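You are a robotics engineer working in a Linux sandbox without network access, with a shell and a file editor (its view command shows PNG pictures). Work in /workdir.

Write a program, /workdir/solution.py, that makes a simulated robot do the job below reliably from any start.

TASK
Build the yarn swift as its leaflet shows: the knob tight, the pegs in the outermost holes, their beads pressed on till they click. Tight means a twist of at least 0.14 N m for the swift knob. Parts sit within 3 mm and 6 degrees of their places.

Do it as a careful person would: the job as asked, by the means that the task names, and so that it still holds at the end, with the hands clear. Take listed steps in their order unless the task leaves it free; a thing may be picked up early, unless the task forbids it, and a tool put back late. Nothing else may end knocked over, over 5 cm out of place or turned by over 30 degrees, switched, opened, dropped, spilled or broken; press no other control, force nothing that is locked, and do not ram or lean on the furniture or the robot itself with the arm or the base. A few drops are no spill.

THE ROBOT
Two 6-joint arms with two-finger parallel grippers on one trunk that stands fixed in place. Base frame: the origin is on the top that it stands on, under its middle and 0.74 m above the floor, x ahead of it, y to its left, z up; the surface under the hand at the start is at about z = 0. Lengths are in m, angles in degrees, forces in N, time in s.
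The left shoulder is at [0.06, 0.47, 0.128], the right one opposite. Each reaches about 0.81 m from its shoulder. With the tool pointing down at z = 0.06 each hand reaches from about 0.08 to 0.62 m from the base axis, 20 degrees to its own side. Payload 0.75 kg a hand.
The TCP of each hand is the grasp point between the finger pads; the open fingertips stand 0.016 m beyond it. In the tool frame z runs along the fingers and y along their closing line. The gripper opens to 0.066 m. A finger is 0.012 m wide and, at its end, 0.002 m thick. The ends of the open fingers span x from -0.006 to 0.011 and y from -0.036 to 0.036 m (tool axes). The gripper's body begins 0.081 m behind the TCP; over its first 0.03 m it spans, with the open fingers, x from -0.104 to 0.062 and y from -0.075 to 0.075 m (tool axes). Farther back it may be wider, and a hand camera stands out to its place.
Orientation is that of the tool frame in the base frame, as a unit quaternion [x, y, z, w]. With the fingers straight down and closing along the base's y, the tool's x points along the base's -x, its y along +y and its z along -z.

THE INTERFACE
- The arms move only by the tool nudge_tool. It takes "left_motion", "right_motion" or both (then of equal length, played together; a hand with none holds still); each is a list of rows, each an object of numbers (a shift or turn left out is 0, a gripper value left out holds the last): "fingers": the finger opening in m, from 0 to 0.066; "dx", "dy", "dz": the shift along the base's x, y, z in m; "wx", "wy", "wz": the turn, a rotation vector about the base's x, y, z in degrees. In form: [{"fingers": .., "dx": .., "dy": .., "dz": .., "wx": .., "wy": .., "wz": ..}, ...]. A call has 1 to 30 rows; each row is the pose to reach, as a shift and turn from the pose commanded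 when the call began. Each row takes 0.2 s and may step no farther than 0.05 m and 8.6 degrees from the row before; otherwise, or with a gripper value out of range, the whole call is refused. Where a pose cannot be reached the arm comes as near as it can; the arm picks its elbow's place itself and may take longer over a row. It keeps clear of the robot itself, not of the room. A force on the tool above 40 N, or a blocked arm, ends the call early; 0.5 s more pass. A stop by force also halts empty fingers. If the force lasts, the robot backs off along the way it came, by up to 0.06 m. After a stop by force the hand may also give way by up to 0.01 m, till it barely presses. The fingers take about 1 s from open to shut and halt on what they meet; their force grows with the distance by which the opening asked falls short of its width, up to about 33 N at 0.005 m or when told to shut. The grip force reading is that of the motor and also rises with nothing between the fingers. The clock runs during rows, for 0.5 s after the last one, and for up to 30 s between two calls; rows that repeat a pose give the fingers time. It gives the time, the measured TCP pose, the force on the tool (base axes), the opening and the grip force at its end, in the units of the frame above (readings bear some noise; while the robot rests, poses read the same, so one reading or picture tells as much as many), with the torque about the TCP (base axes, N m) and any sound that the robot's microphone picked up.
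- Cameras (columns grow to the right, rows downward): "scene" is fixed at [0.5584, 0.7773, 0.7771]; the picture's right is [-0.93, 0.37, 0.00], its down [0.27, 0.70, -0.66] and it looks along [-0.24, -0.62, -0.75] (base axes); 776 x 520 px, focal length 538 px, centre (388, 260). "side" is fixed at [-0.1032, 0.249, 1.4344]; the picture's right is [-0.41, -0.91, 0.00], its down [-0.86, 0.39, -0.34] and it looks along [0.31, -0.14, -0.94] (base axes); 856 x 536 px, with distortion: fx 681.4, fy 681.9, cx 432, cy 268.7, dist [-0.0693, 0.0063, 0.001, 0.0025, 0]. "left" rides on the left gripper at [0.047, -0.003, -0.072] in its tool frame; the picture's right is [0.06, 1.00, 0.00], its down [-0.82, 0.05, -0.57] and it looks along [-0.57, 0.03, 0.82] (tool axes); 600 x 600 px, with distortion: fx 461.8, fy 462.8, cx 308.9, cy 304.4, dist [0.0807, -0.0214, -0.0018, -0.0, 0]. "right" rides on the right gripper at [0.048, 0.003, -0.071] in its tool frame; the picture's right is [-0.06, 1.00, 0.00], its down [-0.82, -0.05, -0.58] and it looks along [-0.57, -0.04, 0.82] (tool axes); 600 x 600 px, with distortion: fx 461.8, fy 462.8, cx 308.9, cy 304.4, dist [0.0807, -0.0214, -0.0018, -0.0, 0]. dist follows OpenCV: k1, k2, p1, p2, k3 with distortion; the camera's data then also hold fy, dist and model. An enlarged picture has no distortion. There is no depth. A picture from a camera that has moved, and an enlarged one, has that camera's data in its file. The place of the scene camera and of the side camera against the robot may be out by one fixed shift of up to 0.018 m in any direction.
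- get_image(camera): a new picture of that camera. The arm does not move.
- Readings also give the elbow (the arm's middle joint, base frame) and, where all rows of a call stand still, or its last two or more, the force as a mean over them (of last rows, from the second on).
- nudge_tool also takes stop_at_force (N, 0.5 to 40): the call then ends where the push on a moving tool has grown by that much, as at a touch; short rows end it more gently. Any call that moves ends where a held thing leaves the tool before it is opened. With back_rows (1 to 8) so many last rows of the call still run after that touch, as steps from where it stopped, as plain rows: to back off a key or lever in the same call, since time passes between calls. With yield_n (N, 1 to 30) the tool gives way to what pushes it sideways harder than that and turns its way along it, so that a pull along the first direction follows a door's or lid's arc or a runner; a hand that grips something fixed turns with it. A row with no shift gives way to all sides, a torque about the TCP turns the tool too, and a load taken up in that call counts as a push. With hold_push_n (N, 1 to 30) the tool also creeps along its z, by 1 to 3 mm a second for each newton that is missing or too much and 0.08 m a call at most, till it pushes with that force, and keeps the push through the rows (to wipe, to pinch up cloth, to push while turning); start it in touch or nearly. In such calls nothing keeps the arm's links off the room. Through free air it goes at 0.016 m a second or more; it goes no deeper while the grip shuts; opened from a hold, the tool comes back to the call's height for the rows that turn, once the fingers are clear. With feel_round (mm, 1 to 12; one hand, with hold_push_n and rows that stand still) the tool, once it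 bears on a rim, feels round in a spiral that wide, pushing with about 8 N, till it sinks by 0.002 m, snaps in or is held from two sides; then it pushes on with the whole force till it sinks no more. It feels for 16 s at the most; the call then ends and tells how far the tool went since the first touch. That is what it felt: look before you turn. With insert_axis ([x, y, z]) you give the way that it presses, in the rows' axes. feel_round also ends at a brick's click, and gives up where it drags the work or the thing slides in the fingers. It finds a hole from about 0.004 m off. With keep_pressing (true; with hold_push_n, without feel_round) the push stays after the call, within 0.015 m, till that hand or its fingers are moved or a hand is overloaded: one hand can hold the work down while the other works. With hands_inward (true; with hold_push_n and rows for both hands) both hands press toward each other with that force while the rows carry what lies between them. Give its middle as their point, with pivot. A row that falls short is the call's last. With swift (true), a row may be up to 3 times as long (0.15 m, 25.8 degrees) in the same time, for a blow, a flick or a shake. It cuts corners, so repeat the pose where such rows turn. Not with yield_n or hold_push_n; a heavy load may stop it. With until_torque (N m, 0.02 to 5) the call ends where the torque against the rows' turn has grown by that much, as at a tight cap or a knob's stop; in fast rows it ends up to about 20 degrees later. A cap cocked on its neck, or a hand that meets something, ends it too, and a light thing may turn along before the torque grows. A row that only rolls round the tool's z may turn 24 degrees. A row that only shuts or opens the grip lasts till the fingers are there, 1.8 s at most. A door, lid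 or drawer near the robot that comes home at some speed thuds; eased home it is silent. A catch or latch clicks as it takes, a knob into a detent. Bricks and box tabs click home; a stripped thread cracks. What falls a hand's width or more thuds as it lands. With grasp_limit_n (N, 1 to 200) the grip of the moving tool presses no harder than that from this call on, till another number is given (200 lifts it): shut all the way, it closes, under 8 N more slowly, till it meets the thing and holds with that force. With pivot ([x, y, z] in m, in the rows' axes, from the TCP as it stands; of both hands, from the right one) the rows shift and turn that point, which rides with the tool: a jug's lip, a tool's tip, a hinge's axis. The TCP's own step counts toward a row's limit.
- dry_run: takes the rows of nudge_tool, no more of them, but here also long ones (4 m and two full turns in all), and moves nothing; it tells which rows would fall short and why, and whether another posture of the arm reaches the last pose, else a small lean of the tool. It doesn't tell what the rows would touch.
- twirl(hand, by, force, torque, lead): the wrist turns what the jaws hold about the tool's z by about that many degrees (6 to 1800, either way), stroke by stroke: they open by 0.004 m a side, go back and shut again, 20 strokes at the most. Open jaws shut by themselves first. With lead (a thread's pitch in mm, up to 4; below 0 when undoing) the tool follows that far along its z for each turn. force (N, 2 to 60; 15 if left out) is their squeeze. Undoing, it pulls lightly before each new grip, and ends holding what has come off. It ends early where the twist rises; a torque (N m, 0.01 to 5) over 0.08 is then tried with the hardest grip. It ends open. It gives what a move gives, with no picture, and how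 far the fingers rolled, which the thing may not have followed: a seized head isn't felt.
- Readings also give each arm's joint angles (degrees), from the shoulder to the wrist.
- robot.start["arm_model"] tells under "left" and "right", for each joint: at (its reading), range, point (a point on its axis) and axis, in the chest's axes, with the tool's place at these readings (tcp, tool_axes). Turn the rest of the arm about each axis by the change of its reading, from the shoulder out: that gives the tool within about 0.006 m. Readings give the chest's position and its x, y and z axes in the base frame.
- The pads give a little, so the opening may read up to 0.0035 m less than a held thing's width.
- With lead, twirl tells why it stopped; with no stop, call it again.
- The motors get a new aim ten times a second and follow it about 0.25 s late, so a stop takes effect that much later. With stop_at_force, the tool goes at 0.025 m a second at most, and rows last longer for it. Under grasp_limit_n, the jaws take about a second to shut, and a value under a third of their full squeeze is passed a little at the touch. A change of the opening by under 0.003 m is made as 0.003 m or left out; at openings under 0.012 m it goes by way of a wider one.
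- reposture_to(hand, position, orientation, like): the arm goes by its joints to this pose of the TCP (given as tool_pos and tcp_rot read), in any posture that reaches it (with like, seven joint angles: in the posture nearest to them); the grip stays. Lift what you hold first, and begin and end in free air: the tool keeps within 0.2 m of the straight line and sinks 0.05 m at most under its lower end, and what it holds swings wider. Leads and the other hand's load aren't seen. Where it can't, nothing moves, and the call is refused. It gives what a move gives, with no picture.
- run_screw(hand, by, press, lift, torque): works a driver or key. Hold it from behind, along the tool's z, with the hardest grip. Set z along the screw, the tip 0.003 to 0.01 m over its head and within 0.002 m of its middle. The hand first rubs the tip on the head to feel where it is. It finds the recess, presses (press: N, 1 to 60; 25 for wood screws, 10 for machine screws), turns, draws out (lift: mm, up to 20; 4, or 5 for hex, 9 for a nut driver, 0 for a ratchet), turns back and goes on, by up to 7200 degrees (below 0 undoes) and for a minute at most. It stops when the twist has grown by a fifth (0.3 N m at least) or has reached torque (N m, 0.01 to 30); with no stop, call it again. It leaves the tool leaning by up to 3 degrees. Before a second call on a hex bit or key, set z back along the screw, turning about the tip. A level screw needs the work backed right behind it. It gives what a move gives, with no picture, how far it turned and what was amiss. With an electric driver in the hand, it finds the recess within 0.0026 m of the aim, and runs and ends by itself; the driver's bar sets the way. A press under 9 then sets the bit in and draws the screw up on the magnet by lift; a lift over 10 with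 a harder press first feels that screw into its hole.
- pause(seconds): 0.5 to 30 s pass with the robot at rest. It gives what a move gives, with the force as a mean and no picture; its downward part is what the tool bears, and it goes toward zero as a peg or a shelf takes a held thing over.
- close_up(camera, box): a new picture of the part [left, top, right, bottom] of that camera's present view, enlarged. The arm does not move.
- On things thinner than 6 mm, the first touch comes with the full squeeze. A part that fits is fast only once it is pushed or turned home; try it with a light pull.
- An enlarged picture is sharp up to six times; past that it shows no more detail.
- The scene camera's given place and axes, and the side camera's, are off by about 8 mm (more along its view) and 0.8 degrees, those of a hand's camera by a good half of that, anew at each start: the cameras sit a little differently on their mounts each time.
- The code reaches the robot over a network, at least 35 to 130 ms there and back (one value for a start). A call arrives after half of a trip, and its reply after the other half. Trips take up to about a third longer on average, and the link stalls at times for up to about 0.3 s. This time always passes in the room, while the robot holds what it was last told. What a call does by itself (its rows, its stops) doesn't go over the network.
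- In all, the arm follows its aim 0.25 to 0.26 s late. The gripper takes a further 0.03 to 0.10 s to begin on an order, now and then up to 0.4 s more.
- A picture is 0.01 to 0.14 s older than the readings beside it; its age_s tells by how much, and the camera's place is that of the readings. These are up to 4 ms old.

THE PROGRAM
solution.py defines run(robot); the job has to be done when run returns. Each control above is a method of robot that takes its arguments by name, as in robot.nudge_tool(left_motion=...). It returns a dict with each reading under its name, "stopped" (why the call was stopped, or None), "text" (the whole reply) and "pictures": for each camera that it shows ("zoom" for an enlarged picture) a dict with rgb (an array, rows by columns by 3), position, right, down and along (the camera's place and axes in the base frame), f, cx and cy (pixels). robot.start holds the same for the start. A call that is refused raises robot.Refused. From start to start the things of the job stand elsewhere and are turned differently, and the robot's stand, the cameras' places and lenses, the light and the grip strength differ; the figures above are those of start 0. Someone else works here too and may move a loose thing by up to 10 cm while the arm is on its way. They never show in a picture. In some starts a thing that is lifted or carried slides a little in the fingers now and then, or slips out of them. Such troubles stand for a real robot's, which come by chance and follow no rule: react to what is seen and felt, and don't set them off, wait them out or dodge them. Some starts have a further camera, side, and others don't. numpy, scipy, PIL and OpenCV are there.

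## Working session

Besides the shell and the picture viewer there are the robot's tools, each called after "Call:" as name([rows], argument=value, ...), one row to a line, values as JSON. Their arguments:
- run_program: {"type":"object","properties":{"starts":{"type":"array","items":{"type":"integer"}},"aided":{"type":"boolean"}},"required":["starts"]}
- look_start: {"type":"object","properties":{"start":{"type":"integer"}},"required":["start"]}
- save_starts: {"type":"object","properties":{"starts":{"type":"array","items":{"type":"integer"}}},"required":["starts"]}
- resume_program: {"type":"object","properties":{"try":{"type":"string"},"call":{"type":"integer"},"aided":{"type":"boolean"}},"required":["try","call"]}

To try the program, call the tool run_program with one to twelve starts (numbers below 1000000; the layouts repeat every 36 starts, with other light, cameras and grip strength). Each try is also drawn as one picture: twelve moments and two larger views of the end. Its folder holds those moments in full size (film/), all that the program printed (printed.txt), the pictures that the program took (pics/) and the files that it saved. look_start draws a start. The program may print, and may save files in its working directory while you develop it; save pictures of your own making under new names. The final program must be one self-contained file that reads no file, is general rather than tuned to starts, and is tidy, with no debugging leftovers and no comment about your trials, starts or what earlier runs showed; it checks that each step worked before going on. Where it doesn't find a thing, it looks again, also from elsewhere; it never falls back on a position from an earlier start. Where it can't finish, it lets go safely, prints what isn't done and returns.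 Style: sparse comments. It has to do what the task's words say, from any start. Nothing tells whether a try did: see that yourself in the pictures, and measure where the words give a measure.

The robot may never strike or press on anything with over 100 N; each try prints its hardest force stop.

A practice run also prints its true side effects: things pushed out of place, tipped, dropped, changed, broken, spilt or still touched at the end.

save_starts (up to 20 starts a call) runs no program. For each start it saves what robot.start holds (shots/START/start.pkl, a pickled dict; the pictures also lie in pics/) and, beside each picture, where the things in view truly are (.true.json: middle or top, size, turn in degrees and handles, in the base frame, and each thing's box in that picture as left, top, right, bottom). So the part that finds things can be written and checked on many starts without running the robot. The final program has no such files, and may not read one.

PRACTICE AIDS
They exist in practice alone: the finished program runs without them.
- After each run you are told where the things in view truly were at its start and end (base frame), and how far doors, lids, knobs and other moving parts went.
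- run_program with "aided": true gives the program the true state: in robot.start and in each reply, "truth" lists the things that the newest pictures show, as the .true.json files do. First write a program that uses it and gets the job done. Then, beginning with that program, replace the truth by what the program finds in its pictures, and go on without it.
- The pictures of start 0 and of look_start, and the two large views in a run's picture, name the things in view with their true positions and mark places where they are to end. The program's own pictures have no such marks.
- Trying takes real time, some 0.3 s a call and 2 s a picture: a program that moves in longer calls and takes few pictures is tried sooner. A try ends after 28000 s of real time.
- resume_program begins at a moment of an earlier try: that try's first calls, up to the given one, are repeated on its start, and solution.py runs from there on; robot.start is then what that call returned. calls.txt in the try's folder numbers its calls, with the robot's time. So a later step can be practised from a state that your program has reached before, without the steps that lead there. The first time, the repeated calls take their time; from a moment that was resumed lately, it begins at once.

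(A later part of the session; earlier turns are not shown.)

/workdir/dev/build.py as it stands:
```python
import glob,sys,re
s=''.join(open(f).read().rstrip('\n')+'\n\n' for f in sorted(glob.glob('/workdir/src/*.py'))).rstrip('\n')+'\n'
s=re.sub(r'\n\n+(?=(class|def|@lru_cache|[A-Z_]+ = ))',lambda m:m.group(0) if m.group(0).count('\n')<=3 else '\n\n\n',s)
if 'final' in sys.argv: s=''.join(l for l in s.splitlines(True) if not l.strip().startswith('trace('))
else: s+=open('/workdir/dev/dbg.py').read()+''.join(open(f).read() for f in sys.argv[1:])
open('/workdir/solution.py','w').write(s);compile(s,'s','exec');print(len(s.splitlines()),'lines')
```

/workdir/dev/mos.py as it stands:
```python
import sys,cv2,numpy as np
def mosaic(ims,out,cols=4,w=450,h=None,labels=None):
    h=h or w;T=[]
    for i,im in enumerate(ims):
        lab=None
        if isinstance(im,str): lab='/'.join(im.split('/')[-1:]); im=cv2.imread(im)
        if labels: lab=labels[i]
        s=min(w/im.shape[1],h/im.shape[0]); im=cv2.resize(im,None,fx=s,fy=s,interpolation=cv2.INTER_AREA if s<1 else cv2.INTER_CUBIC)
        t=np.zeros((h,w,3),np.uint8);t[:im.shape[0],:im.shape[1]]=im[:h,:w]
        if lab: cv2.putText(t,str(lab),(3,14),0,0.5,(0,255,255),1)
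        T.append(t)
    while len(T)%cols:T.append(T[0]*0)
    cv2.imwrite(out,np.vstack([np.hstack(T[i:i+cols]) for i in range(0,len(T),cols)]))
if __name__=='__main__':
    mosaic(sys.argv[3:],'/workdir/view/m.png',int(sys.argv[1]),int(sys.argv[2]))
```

Call:
run_program(starts=[120,121,122,123,124,125,126,127,128,129,130,131], aided=false)

```text
start 120: the program ran to its end; ended at 1009 s after 721 calls; force stops 0; side effects: none; picture: runs/059_start120/film.png
truly, at the start (base frame, m): swift foot middle [0.325, 0.065, 0.059], turned -101.0 degrees; turned column middle [0.19, 0.205, 0.025], turned -30.0 degrees; bearing ring middle [0.224, -0.051, 0.005], turned 171.0 degrees; brass collar middle [0.276, -0.197, 0.005], turned 73.0 degrees; teal swift arm middle [0.498, 0.274, 0.008], turned -19.0 degrees; orange swift arm middle [0.354, 0.44, 0.008], turned -8.0 degrees; swift peg middle [0.373, -0.103, 0.054], turned -72.0 degrees; swift peg middle [0.389, -0.15, 0.054], turned -72.0 degrees; swift peg middle [0.404, -0.198, 0.054], turned -72.0 degrees; swift peg middle [0.42, -0.245, 0.054], turned -72.0 degrees; swift knob middle [0.217, -0.3, 0.01], turned 36.0 degrees; peg bead middle [0.168, 0.083, 0.012], turned 119.0 degrees; peg bead middle [0.46, 0.142, 0.012], turned -174.0 degrees; peg bead middle [0.276, -0.262, 0.012], turned 86.0 degrees; peg bead middle [0.105, -0.267, 0.012], turned 25.0 degrees; peg holder middle [0.397, -0.174, 0.01], turned -72.0 degrees
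truly, at the end (base frame, m): swift foot middle [0.25, 0.001, 0.059], turned -112.0 degrees; turned column middle [0.251, 0.001, 0.047], turned -48.0 degrees; bearing ring middle [0.251, 0.001, 0.077], turned 99.0 degrees; brass collar middle [0.251, 0.001, 0.102], turned 158.0 degrees; teal swift arm middle [0.251, 0.001, 0.089], turned 89.0 degrees; orange swift arm middle [0.251, 0.001, 0.089], turned -1.0 degrees; swift peg middle [0.401, -0.002, 0.131], turned -45.0 degrees; swift peg middle [0.255, 0.151, 0.131], turned 57.0 degrees; swift peg middle [0.101, 0.005, 0.131], turned 146.0 degrees; swift peg middle [0.248, -0.149, 0.131], turned -64.0 degrees; swift knob middle [0.25, 0.001, 0.117], turned -167.0 degrees; peg bead middle [0.255, 0.151, 0.179], turned 85.0 degrees; peg bead middle [0.401, -0.002, 0.179], turned 9.0 degrees; peg bead middle [0.101, 0.005, 0.179], turned 37.0 degrees; peg bead middle [0.248, -0.149, 0.179], turned 5.0 degrees; yellow round brick middle [0.216, 0.603, 0.012], turned -86.0 degrees
The swift is built.

start 121: the program ran to its end; ended at 1000 s after 676 calls; force stops 0; side effects: none; picture: runs/059_start121/film.png
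truly, at the start (base frame, m): swift foot middle [0.274, -0.023, 0.059], turned -89.0 degrees; turned column middle [0.089, -0.245, 0.025], turned -19.0 degrees; bearing ring middle [0.391, 0.038, 0.005], turned -66.0 degrees; brass collar middle [0.273, -0.123, 0.005], turned -90.0 degrees; teal swift arm middle [0.213, 0.168, 0.008], turned 26.0 degrees; orange swift arm middle [0.3, 0.297, 0.008], turned -178.0 degrees; swift peg middle [0.417, -0.189, 0.054], turned -130.0 degrees; swift peg middle [0.385, -0.227, 0.054], turned -130.0 degrees; swift peg middle [0.353, -0.266, 0.054], turned -130.0 degrees; swift peg middle [0.321, -0.304, 0.054], turned -130.0 degrees; swift knob middle [0.401, -0.469, 0.01], turned 2.0 degrees; peg bead middle [0.201, -0.343, 0.012], turned -175.0 degrees; peg bead middle [0.143, -0.161, 0.012], turned 60.0 degrees; peg bead middle [0.214, -0.194, 0.012], turned -119.0 degrees; peg bead middle [0.55, -0.348, 0.012], turned 122.0 degrees; black two-by-two sloped brick middle [0.348, 0.491, 0.012], turned 89.0 degrees
truly, at the end (base frame, m): swift foot middle [0.25, 0.003, 0.059], turned -90.0 degrees; turned column middle [0.25, 0.003, 0.047], turned -38.0 degrees; bearing ring middle [0.249, 0.003, 0.077], turned 163.0 degrees; brass collar middle [0.25, 0.003, 0.102], turned 105.0 degrees; teal swift arm middle [0.25, 0.003, 0.089], turned -180.0 degrees; orange swift arm middle [0.25, 0.003, 0.089], turned -90.0 degrees; swift peg middle [0.249, 0.153, 0.131], turned 45.0 degrees; swift peg middle [0.1, 0.002, 0.131], turned 135.0 degrees; swift peg middle [0.251, -0.147, 0.131], turned -133.0 degrees; swift peg middle [0.4, 0.004, 0.131], turned -27.0 degrees; swift knob middle [0.25, 0.003, 0.117], turned -149.0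 degrees; peg bead middle [0.1, 0.002, 0.179], turned 89.0 degrees; peg bead middle [0.4, 0.004, 0.179], turned 147.0 degrees; peg bead middle [0.249, 0.153, 0.179], turned 146.0 degrees; peg bead middle [0.251, -0.147, 0.179], turned 162.0 degrees; yellow round brick middle [0.216, 0.503, 0.012], turned -86.0 degrees
The swift is built.

start 122: the program ran to its end; ended at 1015 s after 685 calls; force stops 0; side effects: none; picture: runs/059_start122/film.png
truly, at the start (base frame, m): swift foot middle [0.379, 0.124, 0.059], turned 76.0 degrees; turned column middle [0.194, 0.056, 0.025], turned 0.0 degrees; bearing ring middle [0.282, -0.275, 0.005], turned 92.0 degrees; brass collar middle [0.464, -0.173, 0.005], turned 130.0 degrees; teal swift arm middle [0.299, 0.279, 0.008], turned -7.0 degrees; orange swift arm middle [0.509, 0.37, 0.008], turned 171.0 degrees; swift peg middle [0.388, -0.033, 0.054], turned -98.0 degrees; swift peg middle [0.381, -0.083, 0.054], turned -98.0 degrees; swift peg middle [0.374, -0.132, 0.054], turned -98.0 degrees; swift peg middle [0.367, -0.182, 0.054], turned -98.0 degrees; swift knob middle [0.464, -0.09, 0.01], turned -11.0 degrees; peg bead middle [0.461, -0.299, 0.012], turned 96.0 degrees; peg bead middle [0.255, 0.035, 0.012], turned 58.0 degrees; peg bead middle [0.273, -0.209, 0.012], turned 119.0 degrees; peg bead middle [0.28, -0.34, 0.012], turned 137.0 degrees; peg holder middle [0.378, -0.107, 0.01], turned -98.0 degrees
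truly, at the end (base frame, m): swift foot middle [0.211, 0.032, 0.059], turned 74.0 degrees; turned column middle [0.21, 0.032, 0.047], turned -58.0 degrees; bearing ring middle [0.21, 0.032, 0.077], turned -16.0 degrees; brass collar middle [0.21, 0.032, 0.102], turned -81.0 degrees; teal swift arm middle [0.211, 0.032, 0.089], turned 90.0 degrees; orange swift arm middle [0.211, 0.032, 0.089], turned 180.0 degrees; swift peg middle [0.212, 0.182, 0.131], turned 44.0 degrees; swift peg middle [0.061, 0.033, 0.131], turned 136.0 degrees; swift peg middle [0.21, -0.118, 0.131], turned -135.0 degrees; swift peg middle [0.361, 0.031, 0.131], turned -16.0 degrees; swift knob middle [0.211, 0.032, 0.117], turned 69.0 degrees; peg bead middle [0.21, -0.118, 0.179], turned 152.0 degrees; peg bead middle [0.361, 0.031, 0.179], turned 98.0 degrees; peg bead middle [0.212, 0.182, 0.179], turned -83.0 degrees; peg bead middle [0.061, 0.033, 0.179], turned 72.0 degrees; yellow round brick middle [0.216, 0.603, 0.012], turned -86.0 degrees
The swift is built.

start 123: the program ran to its end; ended at 990 s after 677 calls; force stops 0; side effects: none; picture: runs/059_start123/film.png
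truly, at the start (base frame, m): swift foot middle [0.156, 0.046, 0.059], turned 115.0 degrees; turned column middle [0.376, -0.057, 0.025], turned 2.0 degrees; bearing ring middle [0.075, -0.338, 0.005], turned -78.0 degrees; brass collar middle [0.217, -0.204, 0.005], turned 1.0 degrees; teal swift arm middle [0.1, 0.212, 0.008], turned -1.0 degrees; orange swift arm middle [0.366, 0.409, 0.008], turned 174.0 degrees; swift peg middle [0.31, -0.075, 0.054], turned -90.0 degrees; swift peg middle [0.31, -0.125, 0.054], turned -90.0 degrees; swift peg middle [0.31, -0.175, 0.054], turned -90.0 degrees; swift peg middle [0.31, -0.225, 0.054], turned -90.0 degrees; swift knob middle [0.285, -0.379, 0.01], turned 123.0 degrees; peg bead middle [0.376, 0.017, 0.012], turned -145.0 degrees; peg bead middle [0.2, -0.094, 0.012], turned 155.0 degrees; peg bead middle [0.24, -0.152, 0.012], turned -54.0 degrees; peg bead middle [0.142, -0.208, 0.012], turned -110.0 degrees; white two-by-two brick middle [0.316, 0.555, 0.012], turned 87.0 degrees
truly, at the end (base frame, m): swift foot middle [0.22, 0.03, 0.059], turned 120.0 degrees; turned column middle [0.22, 0.031, 0.047], turned -126.0 degrees; bearing ring middle [0.22, 0.031, 0.077], turned -91.0 degrees; brass collar middle [0.22, 0.031, 0.102], turned -160.0 degrees; teal swift arm middle [0.22, 0.031, 0.089], turned 180.0 degrees; orange swift arm middle [0.22, 0.03, 0.089], turned -90.0 degrees; swift peg middle [0.221, 0.181, 0.131], turned 75.0 degrees; swift peg middle [0.07, 0.031, 0.131], turned 165.0 degrees; swift peg middle [0.22, -0.119, 0.131], turned -129.0 degrees; swift peg middle [0.37, 0.03, 0.131], turned -7.0 degrees; swift knob middle [0.22, 0.03, 0.117], turned -47.0 degrees; peg bead middle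 [0.07, 0.031, 0.179], turned 3.0 degrees; peg bead middle [0.37, 0.03, 0.179], turned -121.0 degrees; peg bead middle [0.22, -0.119, 0.179], turned -55.0 degrees; peg bead middle [0.221, 0.181, 0.179], turned 34.0 degrees; white two-by-two brick middle [0.316, 0.555, 0.012], turned 87.0 degrees
The swift is built.

start 124: the program ran to its end; ended at 2051 s after 1254 calls; force stops 0; side effects: none; picture: runs/059_start124/film.png
truly, at the start (base frame, m): swift foot middle [0.194, 0.03, 0.059], turned 50.0 degrees; turned column middle [0.341, 0.023, 0.025], turned -12.0 degrees; bearing ring middle [0.263, -0.33, 0.005], turned -62.0 degrees; brass collar middle [0.235, -0.214, 0.005], turned -156.0 degrees; teal swift arm middle [0.296, 0.179, 0.008], turned 0.0 degrees; orange swift arm middle [0.261, 0.295, 0.008], turned 8.0 degrees; swift peg middle [0.412, -0.17, 0.054], turned -91.0 degrees; swift peg middle [0.412, -0.22, 0.054], turned -91.0 degrees; swift peg middle [0.411, -0.27, 0.054], turned -91.0 degrees; swift peg middle [0.41, -0.32, 0.054], turned -91.0 degrees; swift knob middle [0.409, -0.009, 0.01], turned 4.0 degrees; peg bead middle [0.466, -0.077, 0.012], turned -69.0 degrees; peg bead middle [0.324, -0.25, 0.012], turned -93.0 degrees; peg bead middle [0.188, -0.388, 0.012], turned -51.0 degrees; peg bead middle [0.253, -0.157, 0.012], turned 56.0 degrees; white two-by-two brick middle [0.416, 0.455, 0.012], turned 87.0 degrees
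truly, at the end (base frame, m): swift foot middle [0.246, 0.011, 0.059], turned 61.0 degrees; turned column middle [0.246, 0.011, 0.047], turned -75.0 degrees; bearing ring middle [0.246, 0.011, 0.077], turned -115.0 degrees; brass collar middle [0.246, 0.011, 0.102], turned 57.0 degrees; teal swift arm middle [0.246, 0.011, 0.089], turned -179.0 degrees; orange swift arm middle [0.246, 0.011, 0.089], turned 91.0 degrees; swift peg middle [0.244, 0.161, 0.131], turned 47.0 degrees; swift peg middle [0.096, 0.009, 0.131], turned 136.0 degrees; swift peg middle [0.248, -0.139, 0.13], turned -134.0 degrees; swift peg middle [0.396, 0.013, 0.131], turned 9.0 degrees; swift knob middle [0.246, 0.011, 0.117], turned 113.0 degrees; peg bead middle [0.396, 0.013, 0.179], turned -14.0 degrees; peg bead middle [0.096, 0.009, 0.179], turned -179.0 degrees; peg bead middle [0.244, 0.161, 0.179], turned 81.0 degrees; peg bead middle [0.248, -0.139, 0.179], turned 162.0 degrees; yellow round brick middle [0.216, 0.503, 0.012], turned -86.0 degrees
The swift is built.

start 125: the program ran to its end; ended at 1139 s after 726 calls; force stops 0; side effects: none; picture: runs/059_start125/film.png
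truly, at the start (base frame, m): swift foot middle [0.262, 0.111, 0.059], turned -88.0 degrees; turned column middle [0.086, 0.014, 0.025], turned 137.0 degrees; bearing ring middle [0.178, -0.359, 0.005], turned 49.0 degrees; brass collar middle [0.209, -0.26, 0.005], turned 31.0 degrees; teal swift arm middle [0.248, 0.266, 0.008], turned 15.0 degrees; orange swift arm middle [0.289, 0.353, 0.008], turned 0.0 degrees; swift peg middle [0.338, -0.068, 0.054], turned -71.0 degrees; swift peg middle [0.353, -0.116, 0.054], turned -71.0 degrees; swift peg middle [0.369, -0.163, 0.054], turned -71.0 degrees; swift peg middle [0.385, -0.21, 0.054], turned -71.0 degrees; swift knob middle [0.106, -0.215, 0.01], turned -47.0 degrees; peg bead middle [0.381, 0.146, 0.012], turned 107.0 degrees; peg bead middle [0.206, -0.094, 0.012], turned 171.0 degrees; peg bead middle [0.368, 0.033, 0.012], turned -166.0 degrees; peg bead middle [0.21, -0.013, 0.012], turned 85.0 degrees; peg holder middle [0.361, -0.139, 0.01], turned -71.0 degrees
truly, at the end (base frame, m): swift foot middle [0.233, 0.089, 0.059], turned -91.0 degrees; turned column middle [0.232, 0.089, 0.047], turned 66.0 degrees; bearing ring middle [0.232, 0.089, 0.077], turned -125.0 degrees; brass collar middle [0.232, 0.089, 0.102], turned -119.0 degrees; teal swift arm middle [0.233, 0.089, 0.089], turned -180.0 degrees; orange swift arm middle [0.232, 0.089, 0.089], turned 90.0 degrees; swift peg middle [0.232, 0.239, 0.131], turned 65.0 degrees; swift peg middle [0.083, 0.089, 0.131], turned 135.0 degrees; swift peg middle [0.232, -0.061, 0.13], turned -128.0 degrees; swift peg middle [0.383, 0.089, 0.131], turned 15.0 degrees; swift knob middle [0.233, 0.089, 0.117], turned 151.0 degrees; peg bead middle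 [0.232, -0.061, 0.179], turned 176.0 degrees; peg bead middle [0.383, 0.089, 0.179], turned -65.0 degrees; peg bead middle [0.083, 0.089, 0.179], turned 75.0 degrees; peg bead middle [0.232, 0.239, 0.179], turned -161.0 degrees; black two-by-two sloped brick middle [0.298, 0.591, 0.012], turned 89.0 degrees
The swift is built.

start 126: the program ran to its end; ended at 1263 s after 826 calls; force stops 0; side effects: none; picture: runs/059_start126/film.png
truly, at the start (base frame, m): swift foot middle [0.41, 0.042, 0.059], turned 85.0 degrees; turned column middle [0.048, -0.193, 0.025], turned -156.0 degrees; bearing ring middle [0.294, 0.041, 0.005], turned 167.0 degrees; brass collar middle [0.16, 0.002, 0.005], turned -52.0 degrees; teal swift arm middle [0.247, 0.208, 0.008], turned 13.0 degrees; orange swift arm middle [0.426, 0.426, 0.008], turned -30.0 degrees; swift peg middle [0.415, -0.071, 0.054], turned -86.0 degrees; swift peg middle [0.418, -0.121, 0.054], turned -86.0 degrees; swift peg middle [0.421, -0.171, 0.054], turned -86.0 degrees; swift peg middle [0.425, -0.22, 0.054], turned -86.0 degrees; swift knob middle [0.392, -0.3, 0.01], turned -176.0 degrees; peg bead middle [0.25, -0.12, 0.012], turned 173.0 degrees; peg bead middle [0.071, -0.283, 0.012], turned -102.0 degrees; peg bead middle [0.297, -0.283, 0.012], turned 120.0 degrees; peg bead middle [0.235, 0.1, 0.012], turned -158.0 degrees; peg holder middle [0.42, -0.146, 0.01], turned -86.0 degrees
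truly, at the end (base frame, m): swift foot middle [0.239, -0.011, 0.059], turned 120.0 degrees; turned column middle [0.239, -0.011, 0.047], turned 177.0 degrees; bearing ring middle [0.238, -0.011, 0.077], turned 136.0 degrees; brass collar middle [0.239, -0.01, 0.102], turned 106.0 degrees; teal swift arm middle [0.239, -0.011, 0.089], turned 90.0 degrees; orange swift arm middle [0.239, -0.011, 0.089], turned -1.0 degrees; swift peg middle [0.213, -0.134, 0.01], turned 76.0 degrees; swift peg middle [0.084, -0.014, 0.131], turned 134.0 degrees; swift peg middle [0.238, -0.161, 0.13], turned -135.0 degrees; swift peg middle [0.389, -0.012, 0.131], turned 0.0 degrees; swift knob middle [0.239, -0.011, 0.117], turned -11.0 degrees; peg bead middle [0.389, -0.012, 0.179], turned -92.0 degrees; peg bead middle [0.079, -0.019, 0.179], turned 134.0 degrees; peg bead middle [0.166, -0.142, 0.013], turned 90.0 degrees; peg bead middle [0.238, -0.161, 0.178], turned 19.0 degrees; yellow round brick middle [0.216, 0.603, 0.012], turned -86.0 degrees
Stopped, as a peg does not stand upright. Not done: check the pegs.

start 127: the program ran to its end; ended at 991 s after 660 calls; force stops 0; side effects: none; picture: runs/059_start127/film.png
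truly, at the start (base frame, m): swift foot middle [0.414, 0.114, 0.059], turned -91.0 degrees; turned column middle [0.331, -0.103, 0.025], turned 4.0 degrees; bearing ring middle [0.256, -0.054, 0.005], turned -91.0 degrees; brass collar middle [0.026, -0.085, 0.005], turned -49.0 degrees; teal swift arm middle [0.187, 0.112, 0.008], turned -87.0 degrees; orange swift arm middle [0.38, 0.333, 0.008], turned 7.0 degrees; swift peg middle [0.443, -0.072, 0.054], turned -87.0 degrees; swift peg middle [0.446, -0.121, 0.054], turned -87.0 degrees; swift peg middle [0.449, -0.171, 0.054], turned -87.0 degrees; swift peg middle [0.451, -0.221, 0.054], turned -87.0 degrees; swift knob middle [0.341, -0.188, 0.01], turned -127.0 degrees; peg bead middle [0.26, -0.166, 0.012], turned 109.0 degrees; peg bead middle [0.192, -0.235, 0.012], turned -4.0 degrees; peg bead middle [0.38, -0.041, 0.012], turned -111.0 degrees; peg bead middle [0.122, -0.338, 0.012], turned -140.0 degrees; peg holder middle [0.447, -0.146, 0.01], turned -87.0 degrees
truly, at the end (base frame, m): swift foot middle [0.283, 0.041, 0.059], turned -66.0 degrees; turned column middle [0.283, 0.041, 0.047], turned 2.0 degrees; bearing ring middle [0.283, 0.042, 0.077], turned 78.0 degrees; brass collar middle [0.283, 0.042, 0.102], turned 61.0 degrees; teal swift arm middle [0.283, 0.042, 0.089], turned 179.0 degrees; orange swift arm middle [0.283, 0.041, 0.089], turned 89.0 degrees; swift peg middle [0.287, 0.192, 0.131], turned 44.0 degrees; swift peg middle [0.133, 0.045, 0.131], turned 134.0 degrees; swift peg middle [0.28, -0.109, 0.13], turned -137.0 degrees; swift peg middle [0.434, 0.039, 0.131], turned -8.0 degrees; swift knob middle [0.283, 0.041, 0.117], turned -68.0 degrees; peg bead middle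 [0.434, 0.039, 0.179], turned -98.0 degrees; peg bead middle [0.133, 0.045, 0.179], turned -129.0 degrees; peg bead middle [0.287, 0.192, 0.179], turned 107.0 degrees; peg bead middle [0.28, -0.109, 0.179], turned 139.0 degrees; yellow round brick middle [0.216, 0.603, 0.012], turned -86.0 degrees
The swift is built.

start 128: the program ran to its end; ended at 1011 s after 690 calls; force stops 0; side effects: none; picture: runs/059_start128/film.png
truly, at the start (base frame, m): swift foot middle [0.269, -0.057, 0.059], turned -95.0 degrees; turned column middle [0.42, 0.081, 0.025], turned -28.0 degrees; bearing ring middle [0.227, -0.238, 0.005], turned 142.0 degrees; brass collar middle [0.289, -0.253, 0.005], turned -11.0 degrees; teal swift arm middle [0.205, 0.107, 0.008], turned -10.0 degrees; orange swift arm middle [0.168, 0.29, 0.008], turned 175.0 degrees; swift peg middle [0.396, -0.131, 0.054], turned -86.0 degrees; swift peg middle [0.4, -0.18, 0.054], turned -86.0 degrees; swift peg middle [0.404, -0.23, 0.054], turned -86.0 degrees; swift peg middle [0.408, -0.28, 0.054], turned -86.0 degrees; swift knob middle [0.241, -0.407, 0.01], turned -49.0 degrees; peg bead middle [0.4, -0.051, 0.012], turned 155.0 degrees; peg bead middle [0.437, -0.343, 0.012], turned -131.0 degrees; peg bead middle [0.276, -0.464, 0.012], turned -75.0 degrees; peg bead middle [0.31, -0.297, 0.012], turned 177.0 degrees; white two-by-two brick middle [0.416, 0.455, 0.012], turned 87.0 degrees
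truly, at the end (base frame, m): swift foot middle [0.255, -0.018, 0.059], turned -91.0 degrees; turned column middle [0.255, -0.018, 0.047], turned -80.0 degrees; bearing ring middle [0.255, -0.017, 0.077], turned 107.0 degrees; brass collar middle [0.255, -0.017, 0.102], turned 47.0 degrees; teal swift arm middle [0.256, -0.017, 0.089], turned -1.0 degrees; orange swift arm middle [0.256, -0.017, 0.089], turned -91.0 degrees; swift peg middle [0.258, 0.133, 0.131], turned 36.0 degrees; swift peg middle [0.105, -0.016, 0.131], turned 140.0 degrees; swift peg middle [0.254, -0.167, 0.13], turned -115.0 degrees; swift peg middle [0.406, -0.019, 0.131], turned 14.0 degrees; swift knob middle [0.255, -0.018, 0.117], turned 179.0 degrees; peg bead middle [0.105, -0.016, 0.179], turned -105.0 degrees; peg bead middle [0.258, 0.133, 0.179], turned 134.0 degrees; peg bead middle [0.254, -0.167, 0.179], turned -17.0 degrees; peg bead middle [0.406, -0.019, 0.179], turned -71.0 degrees; yellow round brick middle [0.216, 0.503, 0.012], turned -86.0 degrees
The swift is built.

start 129: the program ran to its end; ended at 1170 s after 741 calls; force stops 0; side effects: none; picture: runs/059_start129/film.png
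truly, at the start (base frame, m): swift foot middle [0.435, 0.132, 0.059], turned -90.0 degrees; turned column middle [0.126, -0.269, 0.025], turned -60.0 degrees; bearing ring middle [0.225, 0.135, 0.005], turned -155.0 degrees; brass collar middle [0.296, 0.139, 0.005], turned -15.0 degrees; teal swift arm middle [0.237, 0.261, 0.008], turned 0.0 degrees; orange swift arm middle [0.271, 0.347, 0.008], turned 1.0 degrees; swift peg middle [0.281, -0.03, 0.054], turned -96.0 degrees; swift peg middle [0.276, -0.079, 0.054], turned -96.0 degrees; swift peg middle [0.27, -0.129, 0.054], turned -96.0 degrees; swift peg middle [0.265, -0.179, 0.054], turned -96.0 degrees; swift knob middle [0.045, -0.128, 0.01], turned -36.0 degrees; peg bead middle [0.336, 0.187, 0.012], turned -153.0 degrees; peg bead middle [0.262, 0.034, 0.012], turned 12.0 degrees; peg bead middle [0.411, -0.06, 0.012], turned -113.0 degrees; peg bead middle [0.389, -0.366, 0.012], turned 44.0 degrees; peg holder middle [0.273, -0.104, 0.01], turned -96.0 degrees
truly, at the end (base frame, m): swift foot middle [0.198, 0.109, 0.059], turned -17.0 degrees; turned column middle [0.198, 0.109, 0.047], turned -75.0 degrees; bearing ring middle [0.198, 0.109, 0.077], turned 37.0 degrees; brass collar middle [0.198, 0.109, 0.102], turned -150.0 degrees; teal swift arm middle [0.198, 0.109, 0.089], turned 179.0 degrees; orange swift arm middle [0.198, 0.108, 0.089], turned 89.0 degrees; swift peg middle [0.2, 0.258, 0.131], turned 44.0 degrees; swift peg middle [0.048, 0.111, 0.131], turned 105.0 degrees; swift peg middle [0.197, -0.041, 0.13], turned -136.0 degrees; swift peg middle [0.349, 0.106, 0.13], turned -28.0 degrees; swift knob middle [0.198, 0.109, 0.117], turned 143.0 degrees; peg bead middle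 [0.048, 0.111, 0.179], turned 169.0 degrees; peg bead middle [0.2, 0.258, 0.179], turned 140.0 degrees; peg bead middle [0.349, 0.106, 0.179], turned -13.0 degrees; peg bead middle [0.197, -0.041, 0.179], turned 85.0 degrees; yellow round brick middle [0.216, 0.603, 0.012], turned -86.0 degrees
The swift is built.

start 130: the program ran to its end; ended at 1121 s after 738 calls; force stops 0; side effects: none; picture: runs/059_start130/film.png
truly, at the start (base frame, m): swift foot middle [0.234, 0.029, 0.059], turned -106.0 degrees; turned column middle [0.316, -0.276, 0.025], turned 110.0 degrees; bearing ring middle [0.26, -0.362, 0.005], turned 169.0 degrees; brass collar middle [0.169, -0.218, 0.005], turned 3.0 degrees; teal swift arm middle [0.301, 0.209, 0.008], turned -165.0 degrees; orange swift arm middle [0.438, 0.403, 0.008], turned 172.0 degrees; swift peg middle [0.363, 0.03, 0.054], turned -80.0 degrees; swift peg middle [0.372, -0.019, 0.054], turned -80.0 degrees; swift peg middle [0.381, -0.069, 0.054], turned -80.0 degrees; swift peg middle [0.39, -0.118, 0.054], turned -80.0 degrees; swift knob middle [0.173, -0.282, 0.01], turned -129.0 degrees; peg bead middle [0.191, -0.152, 0.012], turned -9.0 degrees; peg bead middle [0.348, 0.102, 0.012], turned 123.0 degrees; peg bead middle [0.422, -0.376, 0.012], turned -9.0 degrees; peg bead middle [0.24, -0.183, 0.012], turned -151.0 degrees; peg holder middle [0.376, -0.044, 0.01], turned -80.0 degrees
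truly, at the end (base frame, m): swift foot middle [0.212, 0.081, 0.059], turned -106.0 degrees; turned column middle [0.212, 0.081, 0.047], turned 143.0 degrees; bearing ring middle [0.212, 0.082, 0.077], turned 124.0 degrees; brass collar middle [0.212, 0.082, 0.102], turned 161.0 degrees; teal swift arm middle [0.212, 0.081, 0.089], turned -90.0 degrees; orange swift arm middle [0.212, 0.082, 0.089], turned 180.0 degrees; swift peg middle [0.212, 0.232, 0.131], turned 45.0 degrees; swift peg middle [0.062, 0.082, 0.131], turned 136.0 degrees; swift peg middle [0.211, -0.068, 0.131], turned -134.0 degrees; swift peg middle [0.362, 0.081, 0.131], turned -18.0 degrees; swift knob middle [0.212, 0.081, 0.117], turned 129.0 degrees; peg bead middle [0.362, 0.081, 0.179], turned 11.0 degrees; peg bead middle [0.212, 0.232, 0.179], turned 56.0 degrees; peg bead middle [0.211, -0.068, 0.179], turned 65.0 degrees; peg bead middle [0.062, 0.082, 0.179], turned 107.0 degrees; yellow round brick middle [0.216, 0.603, 0.012], turned -86.0 degrees
The swift is built.

start 131: the program ran to its end; ended at 998 s after 688 calls; force stops 0; side effects: none; picture: runs/059_start131/film.png
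truly, at the start (base frame, m): swift foot middle [0.268, 0.061, 0.059], turned -102.0 degrees; turned column middle [0.23, 0.205, 0.025], turned 147.0 degrees; bearing ring middle [0.425, 0.156, 0.005], turned -141.0 degrees; brass collar middle [0.188, -0.265, 0.005], turned 76.0 degrees; teal swift arm middle [0.442, 0.275, 0.008], turned 0.0 degrees; orange swift arm middle [0.449, 0.396, 0.008], turned -173.0 degrees; swift peg middle [0.38, -0.108, 0.054], turned -88.0 degrees; swift peg middle [0.382, -0.158, 0.054], turned -88.0 degrees; swift peg middle [0.384, -0.208, 0.054], turned -88.0 degrees; swift peg middle [0.386, -0.258, 0.054], turned -88.0 degrees; swift knob middle [0.298, -0.371, 0.01], turned 25.0 degrees; peg bead middle [0.273, -0.28, 0.012], turned -29.0 degrees; peg bead middle [0.375, -0.029, 0.012], turned -80.0 degrees; peg bead middle [0.153, 0.023, 0.012], turned -128.0 degrees; peg bead middle [0.538, -0.285, 0.012], turned 52.0 degrees; peg holder middle [0.383, -0.183, 0.01], turned -88.0 degrees
truly, at the end (base frame, m): swift foot middle [0.25, 0.027, 0.059], turned -121.0 degrees; turned column middle [0.25, 0.027, 0.047], turned 150.0 degrees; brass collar middle [0.25, 0.027, 0.102], turned -70.0 degrees; teal swift arm middle [0.25, 0.027, 0.089], turned 180.0 degrees; orange swift arm middle [0.25, 0.027, 0.089], turned -90.0 degrees; swift peg middle [0.251, 0.177, 0.131], turned 45.0 degrees; swift peg middle [0.1, 0.028, 0.131], turned 139.0 degrees; swift peg middle [0.249, -0.123, 0.131], turned -129.0 degrees; swift peg middle [0.401, 0.027, 0.131], turned 14.0 degrees; swift knob middle [0.25, 0.027, 0.117], turned -130.0 degrees; peg bead middle [0.251, 0.177, 0.179], turned 176.0 degrees; peg bead middle [0.401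, 0.027, 0.179], turned 0.0 degrees; peg bead middle [0.1, 0.028, 0.179], turned 76.0 degrees; peg bead middle [0.249, -0.123, 0.179], turned 90.0 degrees; yellow round brick middle [0.216, 0.603, 0.012], turned -86.0 degrees; black two-by-two sloped brick middle [0.348, 0.591, 0.012], turned 89.0 degrees
The swift is built.
```

View /workdir/runs/059_start126/film.png

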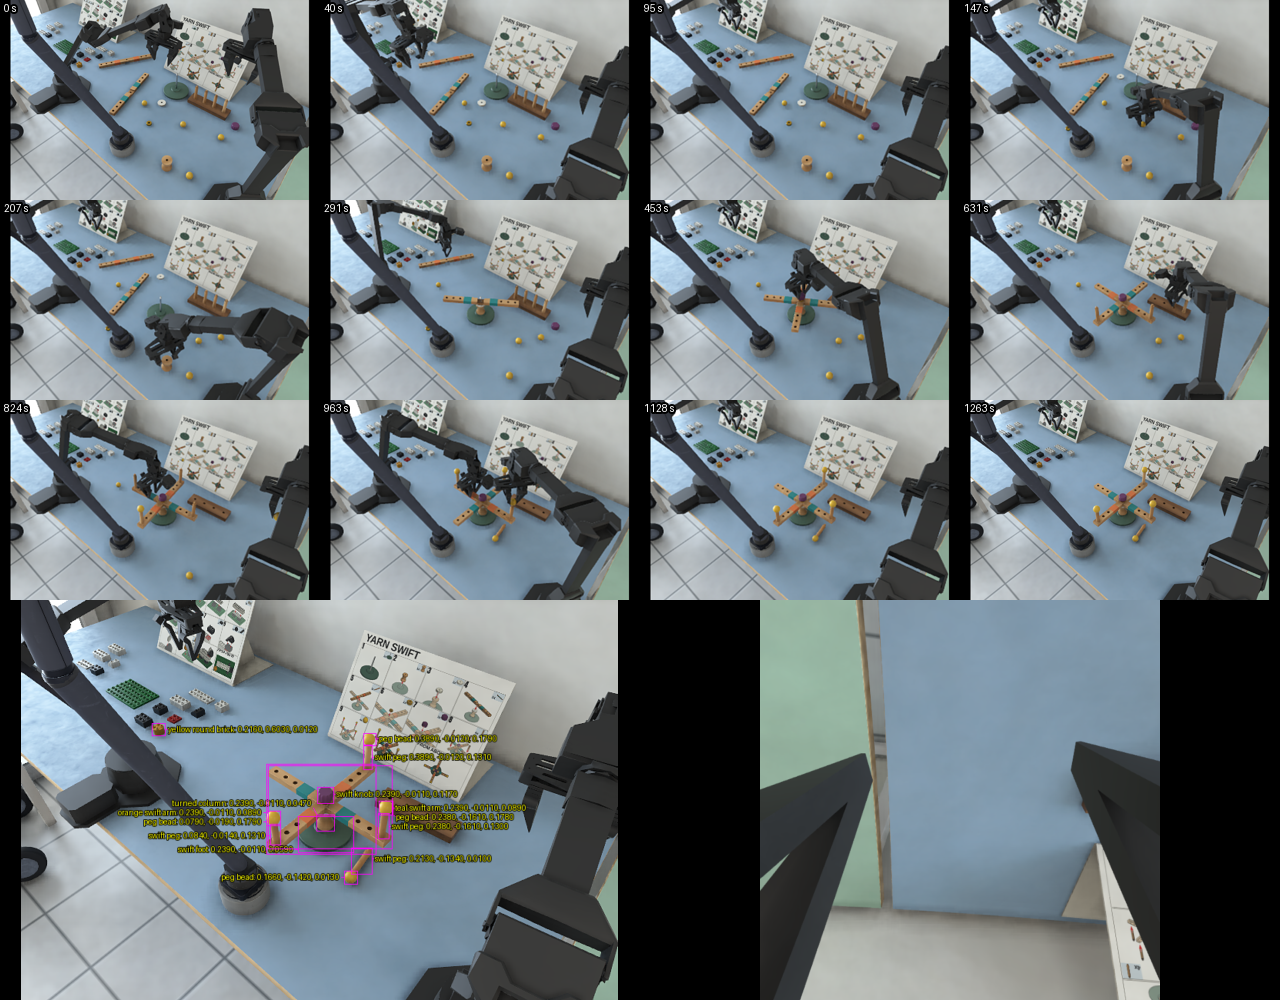

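```bash
cd /workdir/runs/059_start126; ls; ls pics | grep png | wc -l; ls pics | grep png | tail -60 | tr '\n' ' '; wc -l calls.txt; sed -n 640,826p calls.txt | cut -c1-150 | head -30
```

```text
calls.txt
film
film.png
pics
printed.txt
solution.py
199
626_left.png 630_left.png 633_left.png 635_right.png 637_right.png 647_right.png 649_left.png 654_left.png 658_left.png 669_left.png 675_right.png 679_right.png 682_right.png 684_left.png 686_left.png 696_left.png 698_right.png 708_right.png 712_right.png 720_right.png 727_right.png 729_right.png 731_right.png 733_right.png 741_right.png 744_right.png 746_right.png 748_right.png 750_right.png 755_right.png 760_right.png 770_right.png 772_left.png 780_left.png 782_left.png 791_right.png 794_left.png 796_left.png 798_left.png 800_left.png 810_right.png 813_left.png 815_left.png 817_left.png 819_left.png 828_right.png 831_left.png 833_left.png 835_left.png 837_left.png 847_right.png 850_left.png 852_left.png 854_left.png 856_left.png 865_right.png 868_left.png 870_left.png 872_left.png 875_left.png 826 calls.txt
640 949.8 s nudge_tool
641 950.8 s nudge_tool
642 951.8 s nudge_tool
643 952.7 s nudge_tool
644 953.7 s nudge_tool
645 953.8 s get_image
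646 956.7 s nudge_tool
647 956.8 s get_image
648 958.8 s nudge_tool
649 959.7 s nudge_tool
650 960.7 s nudge_tool
651 961.7 s nudge_tool
652 962.7 s nudge_tool
653 963.7 s nudge_tool
654 964.7 s nudge_tool
655 965.7 s nudge_tool
656 965.8 s get_image
657 966.9 s nudge_tool
658 967.9 s nudge_tool
659 969.1 s nudge_tool
660 969.2 s get_image
661 970.4 s nudge_tool
662 971.6 s nudge_tool
663 972.8 s nudge_tool
664 974.0 s nudge_tool
665 975.3 s nudge_tool
666 976.3 s nudge_tool
667 977.5 s nudge_tool
668 977.6 s get_image
669 980.9 s nudge_tool
```

```bash
cd /workdir/dev; cat > pv.py <<'EOF'
import sys,glob,re,cv2
from mos import mosaic
run=sorted(glob.glob('/workdir/runs/%s_start%s'%tuple(sys.argv[1].split(':'))))[0];t0,t1=map(float,sys.argv[2:4]);size=int(sys.argv[4]) if len(sys.argv)>4 else 300
calls=[l.split() for l in open(run+'/calls.txt') if 'get_image' in l]
fs=sorted((f for f in glob.glob(run+'/pics/*.png') if not f.split('/')[-1].startswith('000_')),key=lambda f:int(f.split('/')[-1].split('_')[0]))
fs=fs[len(fs)-len(calls):];ims=[];lab=[]
for c,f in zip(calls,fs):
    if t0<=float(c[1])<=t1: ims.append(cv2.imread(f));lab.append('%s %ss %s'%(c[0],c[1],f.split('_')[-1][0]))
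mosaic(ims,'/workdir/view/m.png',min(len(ims),1800//size),size,size,lab);print(len(ims),len(calls),len(fs))
EOF
python3 pv.py 059:126 820 960 300
```

```text
22 195 195
```

View /workdir/view/m.png

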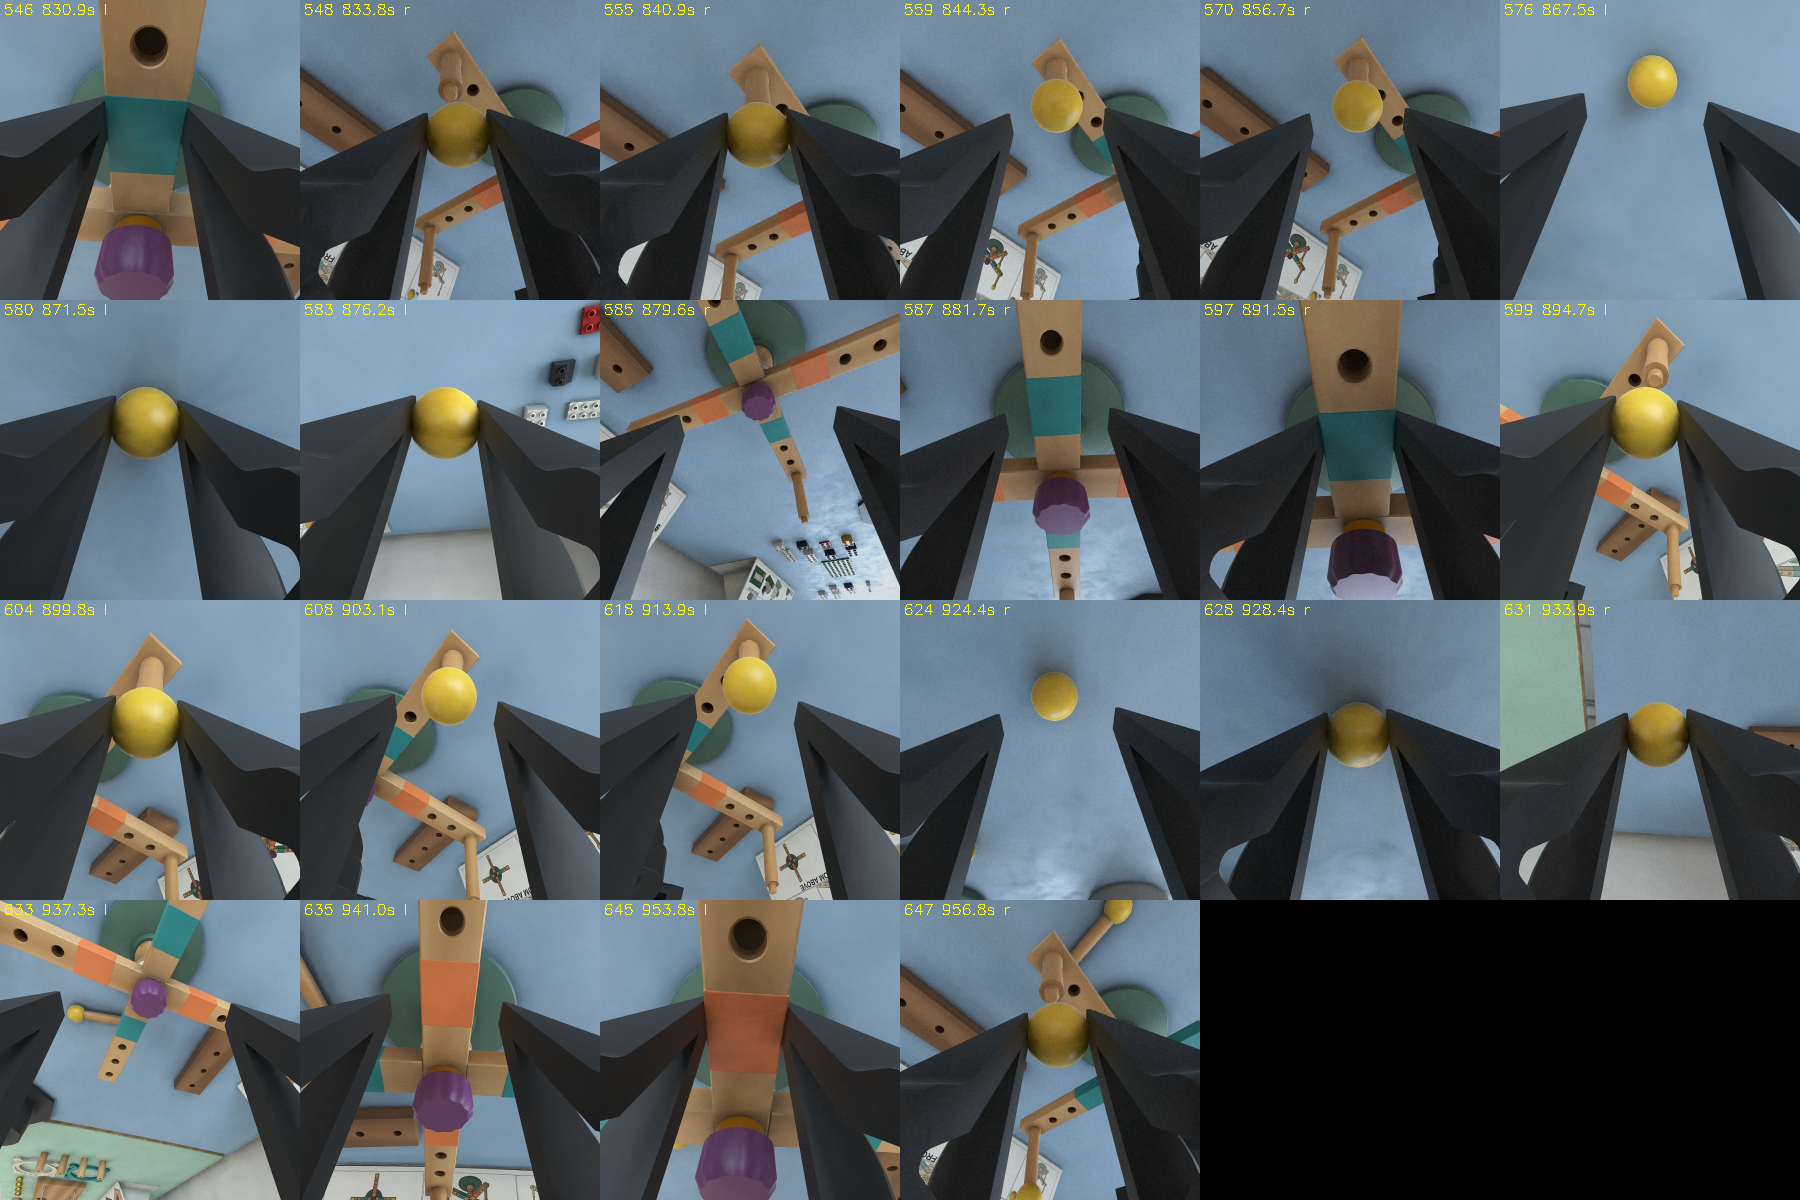

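```bash
cd /workdir; cp solution.py /tmp/final_059.py; python3 dev/build.py; cat dev/dbg.py
```

```text
2535 lines


# ---------------- debug tail ----------------
import pickle, time, traceback, sys
np.set_printoptions(precision=4, suppress=True, linewidth=200)
LOG, TR = [], []
KIND={'swift foot':'foot','turned column':'column','bearing ring':'ring','brass collar':'collar','teal swift arm':'teal arm','orange swift arm':'orange arm','swift peg':'peg','swift knob':'knob','peg bead':'bead'}
def _strip(r):
    d = {k: v for k, v in r.items() if k not in ('pictures', 'text')}
    d['pictures'] = {c: {k: v for k, v in p.items() if k != 'rgb'} for c, p in r.get('pictures', {}).items()}
    return d
JOB = [None]
_init = Job.__init__
def _i(s, r):
    _init(s, r); JOB[0] = s
Job.__init__ = _i
def _state(j):
    a = lambda x: None if x is None else np.array(x)
    P = j.swift + j.loose; ix = lambda p: P.index(p) if p in P else None
    return dict(parts=[(p.kind, a(p.p), a(p.R)) for p in P], nswift=len(j.swift), pegs={k: ix(v) for k, v in j.pegs.items()}, beads={k: ix(v) for k, v in j.beads.items()},
                helper=j.helper and j.helper.name, arms={m.name: (a(m.errors), a(m.command), ix(m.load), a(m.offset), a(m.load_axes), a(m.table_colour), m.mount) for m in j.arms})
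class Spy:
    def __init__(s, robot):
        s.r = robot; s.start = robot.start; s.Refused = robot.Refused; s.truth = robot.start.get('truth'); s.n = 0; s.clock = 0
        LOG.append(('start', {}, _strip(robot.start), ''))
    def __getattr__(s, name):
        def f(**kw):
            fr = sys._getframe(1); st = []
            while fr and len(st) < 12:
                st.append(fr.f_code.co_name); fr = fr.f_back
            r = getattr(s.r, name)(**kw); s.n += 1; s.clock = r.get('clock', s.clock)
            if 'truth' in r: s.truth = r['truth']
            d = _strip(r); d['n'] = s.n; d['stack'] = st
            if d['pictures'] and JOB[0]: d['state'] = _state(JOB[0])
            if r.get('stopped') or r.get('heard'): TR.append('%d %s %s %s' % (s.n, st[2:6], r.get('heard') or '', (r.get('stopped') or '')[:100]))
            LOG.append((name, kw, d, '')); return r
        return f
def _f(v):
    if isinstance(v, np.ndarray): return str((v * 1000).round(1).tolist()).replace(' ', '')
    if isinstance(v, float): return '%.2f' % v
    return str(v)[:60]
def trace(what, part=None, **k):
    o = ['%d %.0fs %s' % (SPY.n, SPY.clock, what)]
    if part is not None:
        o.append('%s %s' % (part.kind, _f(part.p)))
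        T = [t for t in SPY.truth or [] if KIND.get(t['name']) == part.kind]
        if T and what in ('confirm', 'gripped', 'load', 'seated', 'found', 'knob', 'track', 'peg'):
            c = part.world(UP * (part.shape.height / 2)); t = min(T, key=lambda t: norm(t['centre'] - c))
            o.append('err%s tilt%d/%.1f' % (_f(c - t['centre']), t['tilt'], tilt_of(part.R)))
    a = k.pop('arm', None)
    if a:
        o.append('%s g%.1f F%s' % (a.name[0], a.read('finger_gap') * 1000, str(a.read('wrist_force')).replace(' ', '')))
        if what in ('stroke', 'tight'): o.append('T%.2f q6 %.1f %s' % (a.read('wrist_torque')[2], a.joints()[5], _f(a.pose()[0])))
        if what in ('gripped', 'load'): o.append('off' + _f(a.offset))
    if 'plan' in k: p = k.pop('plan'); o.append('cost%.1f pitch%.0f' % (p.cost, 180 - tilt_of(p.R)))
    if 'cross' in k:
        c = k.pop('cross')
        if c:
            t = [t for t in SPY.truth or [] if KIND.get(t['name']) == 'teal arm']
            o.append('yaw%.1f tilt%.1f' % (bearing(c[0].R[:, 0]), tilt_of(c[0].R)) + (' (%d,%d)' % (t[0]['yaw'], t[0]['tilt']) if t else ''))
    if 'view' in k:
        v, j = k.pop('view'), k.pop('job'); c = copy(part); oth = [p for p in j.loose + j.swift if p is not part]
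        m = fit([v], [c], [.0005, .0005, .002, 0, 0, 0], oth); o.append('met%.2f d%s match%.2f' % (m, _f(c.p - part.p), v.match(c, np.zeros((1, 3)), oth)[0]))
    TR.append(' '.join(o + ['%s=%s' % (n, _f(v)) for n, v in k.items()]))
_run = run
def run(robot):
    global SPY
    SPY = Spy(robot); t0 = time.process_time()
    try: _run(SPY)
    except Exception:
        e = traceback.format_exc(); TR.append(e); print(' '.join(l.split()[-1] for l in e.split('\n') if ', line' in l), e.strip().split('\n')[-1][:200])
    finally:
        j = JOB[0]; pickle.dump(LOG, open('log.pkl', 'wb')); open('trace.txt', 'w').write('\n'.join(TR) + '\n')
        if j and j.table: pickle.dump((j.table.__dict__, j.fixed, _state(j)), open('end.pkl', 'wb'))
        first, mv = {}, {}
        for l in LOG:
            for t in l[2].get('truth') or []:
                n = t['name']
                if n in KIND or 'pillar' in n or 'brick' in n and 'leaflet' not in n: continue
                c = np.array(t.get('centre', t.get('top'))); first.setdefault(n, c); d = norm(c - first[n])
                if d > .0025 and d > mv.get(n, (0, 0))[0] / 1000 + .002: mv[n] = (int(d * 1000), mv.get(n, (0, l[2].get('n')))[1])
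        if mv: print('MOVED', mv)
        print('cpu %.0f s, %d calls, %d mounted' % (time.process_time() - t0, SPY.n, len(j.swift) if j else 0), [' '.join(l.split()[:1] + l.split()[3:])[:48] for l in TR if 'FAILED' in l][:8])
```

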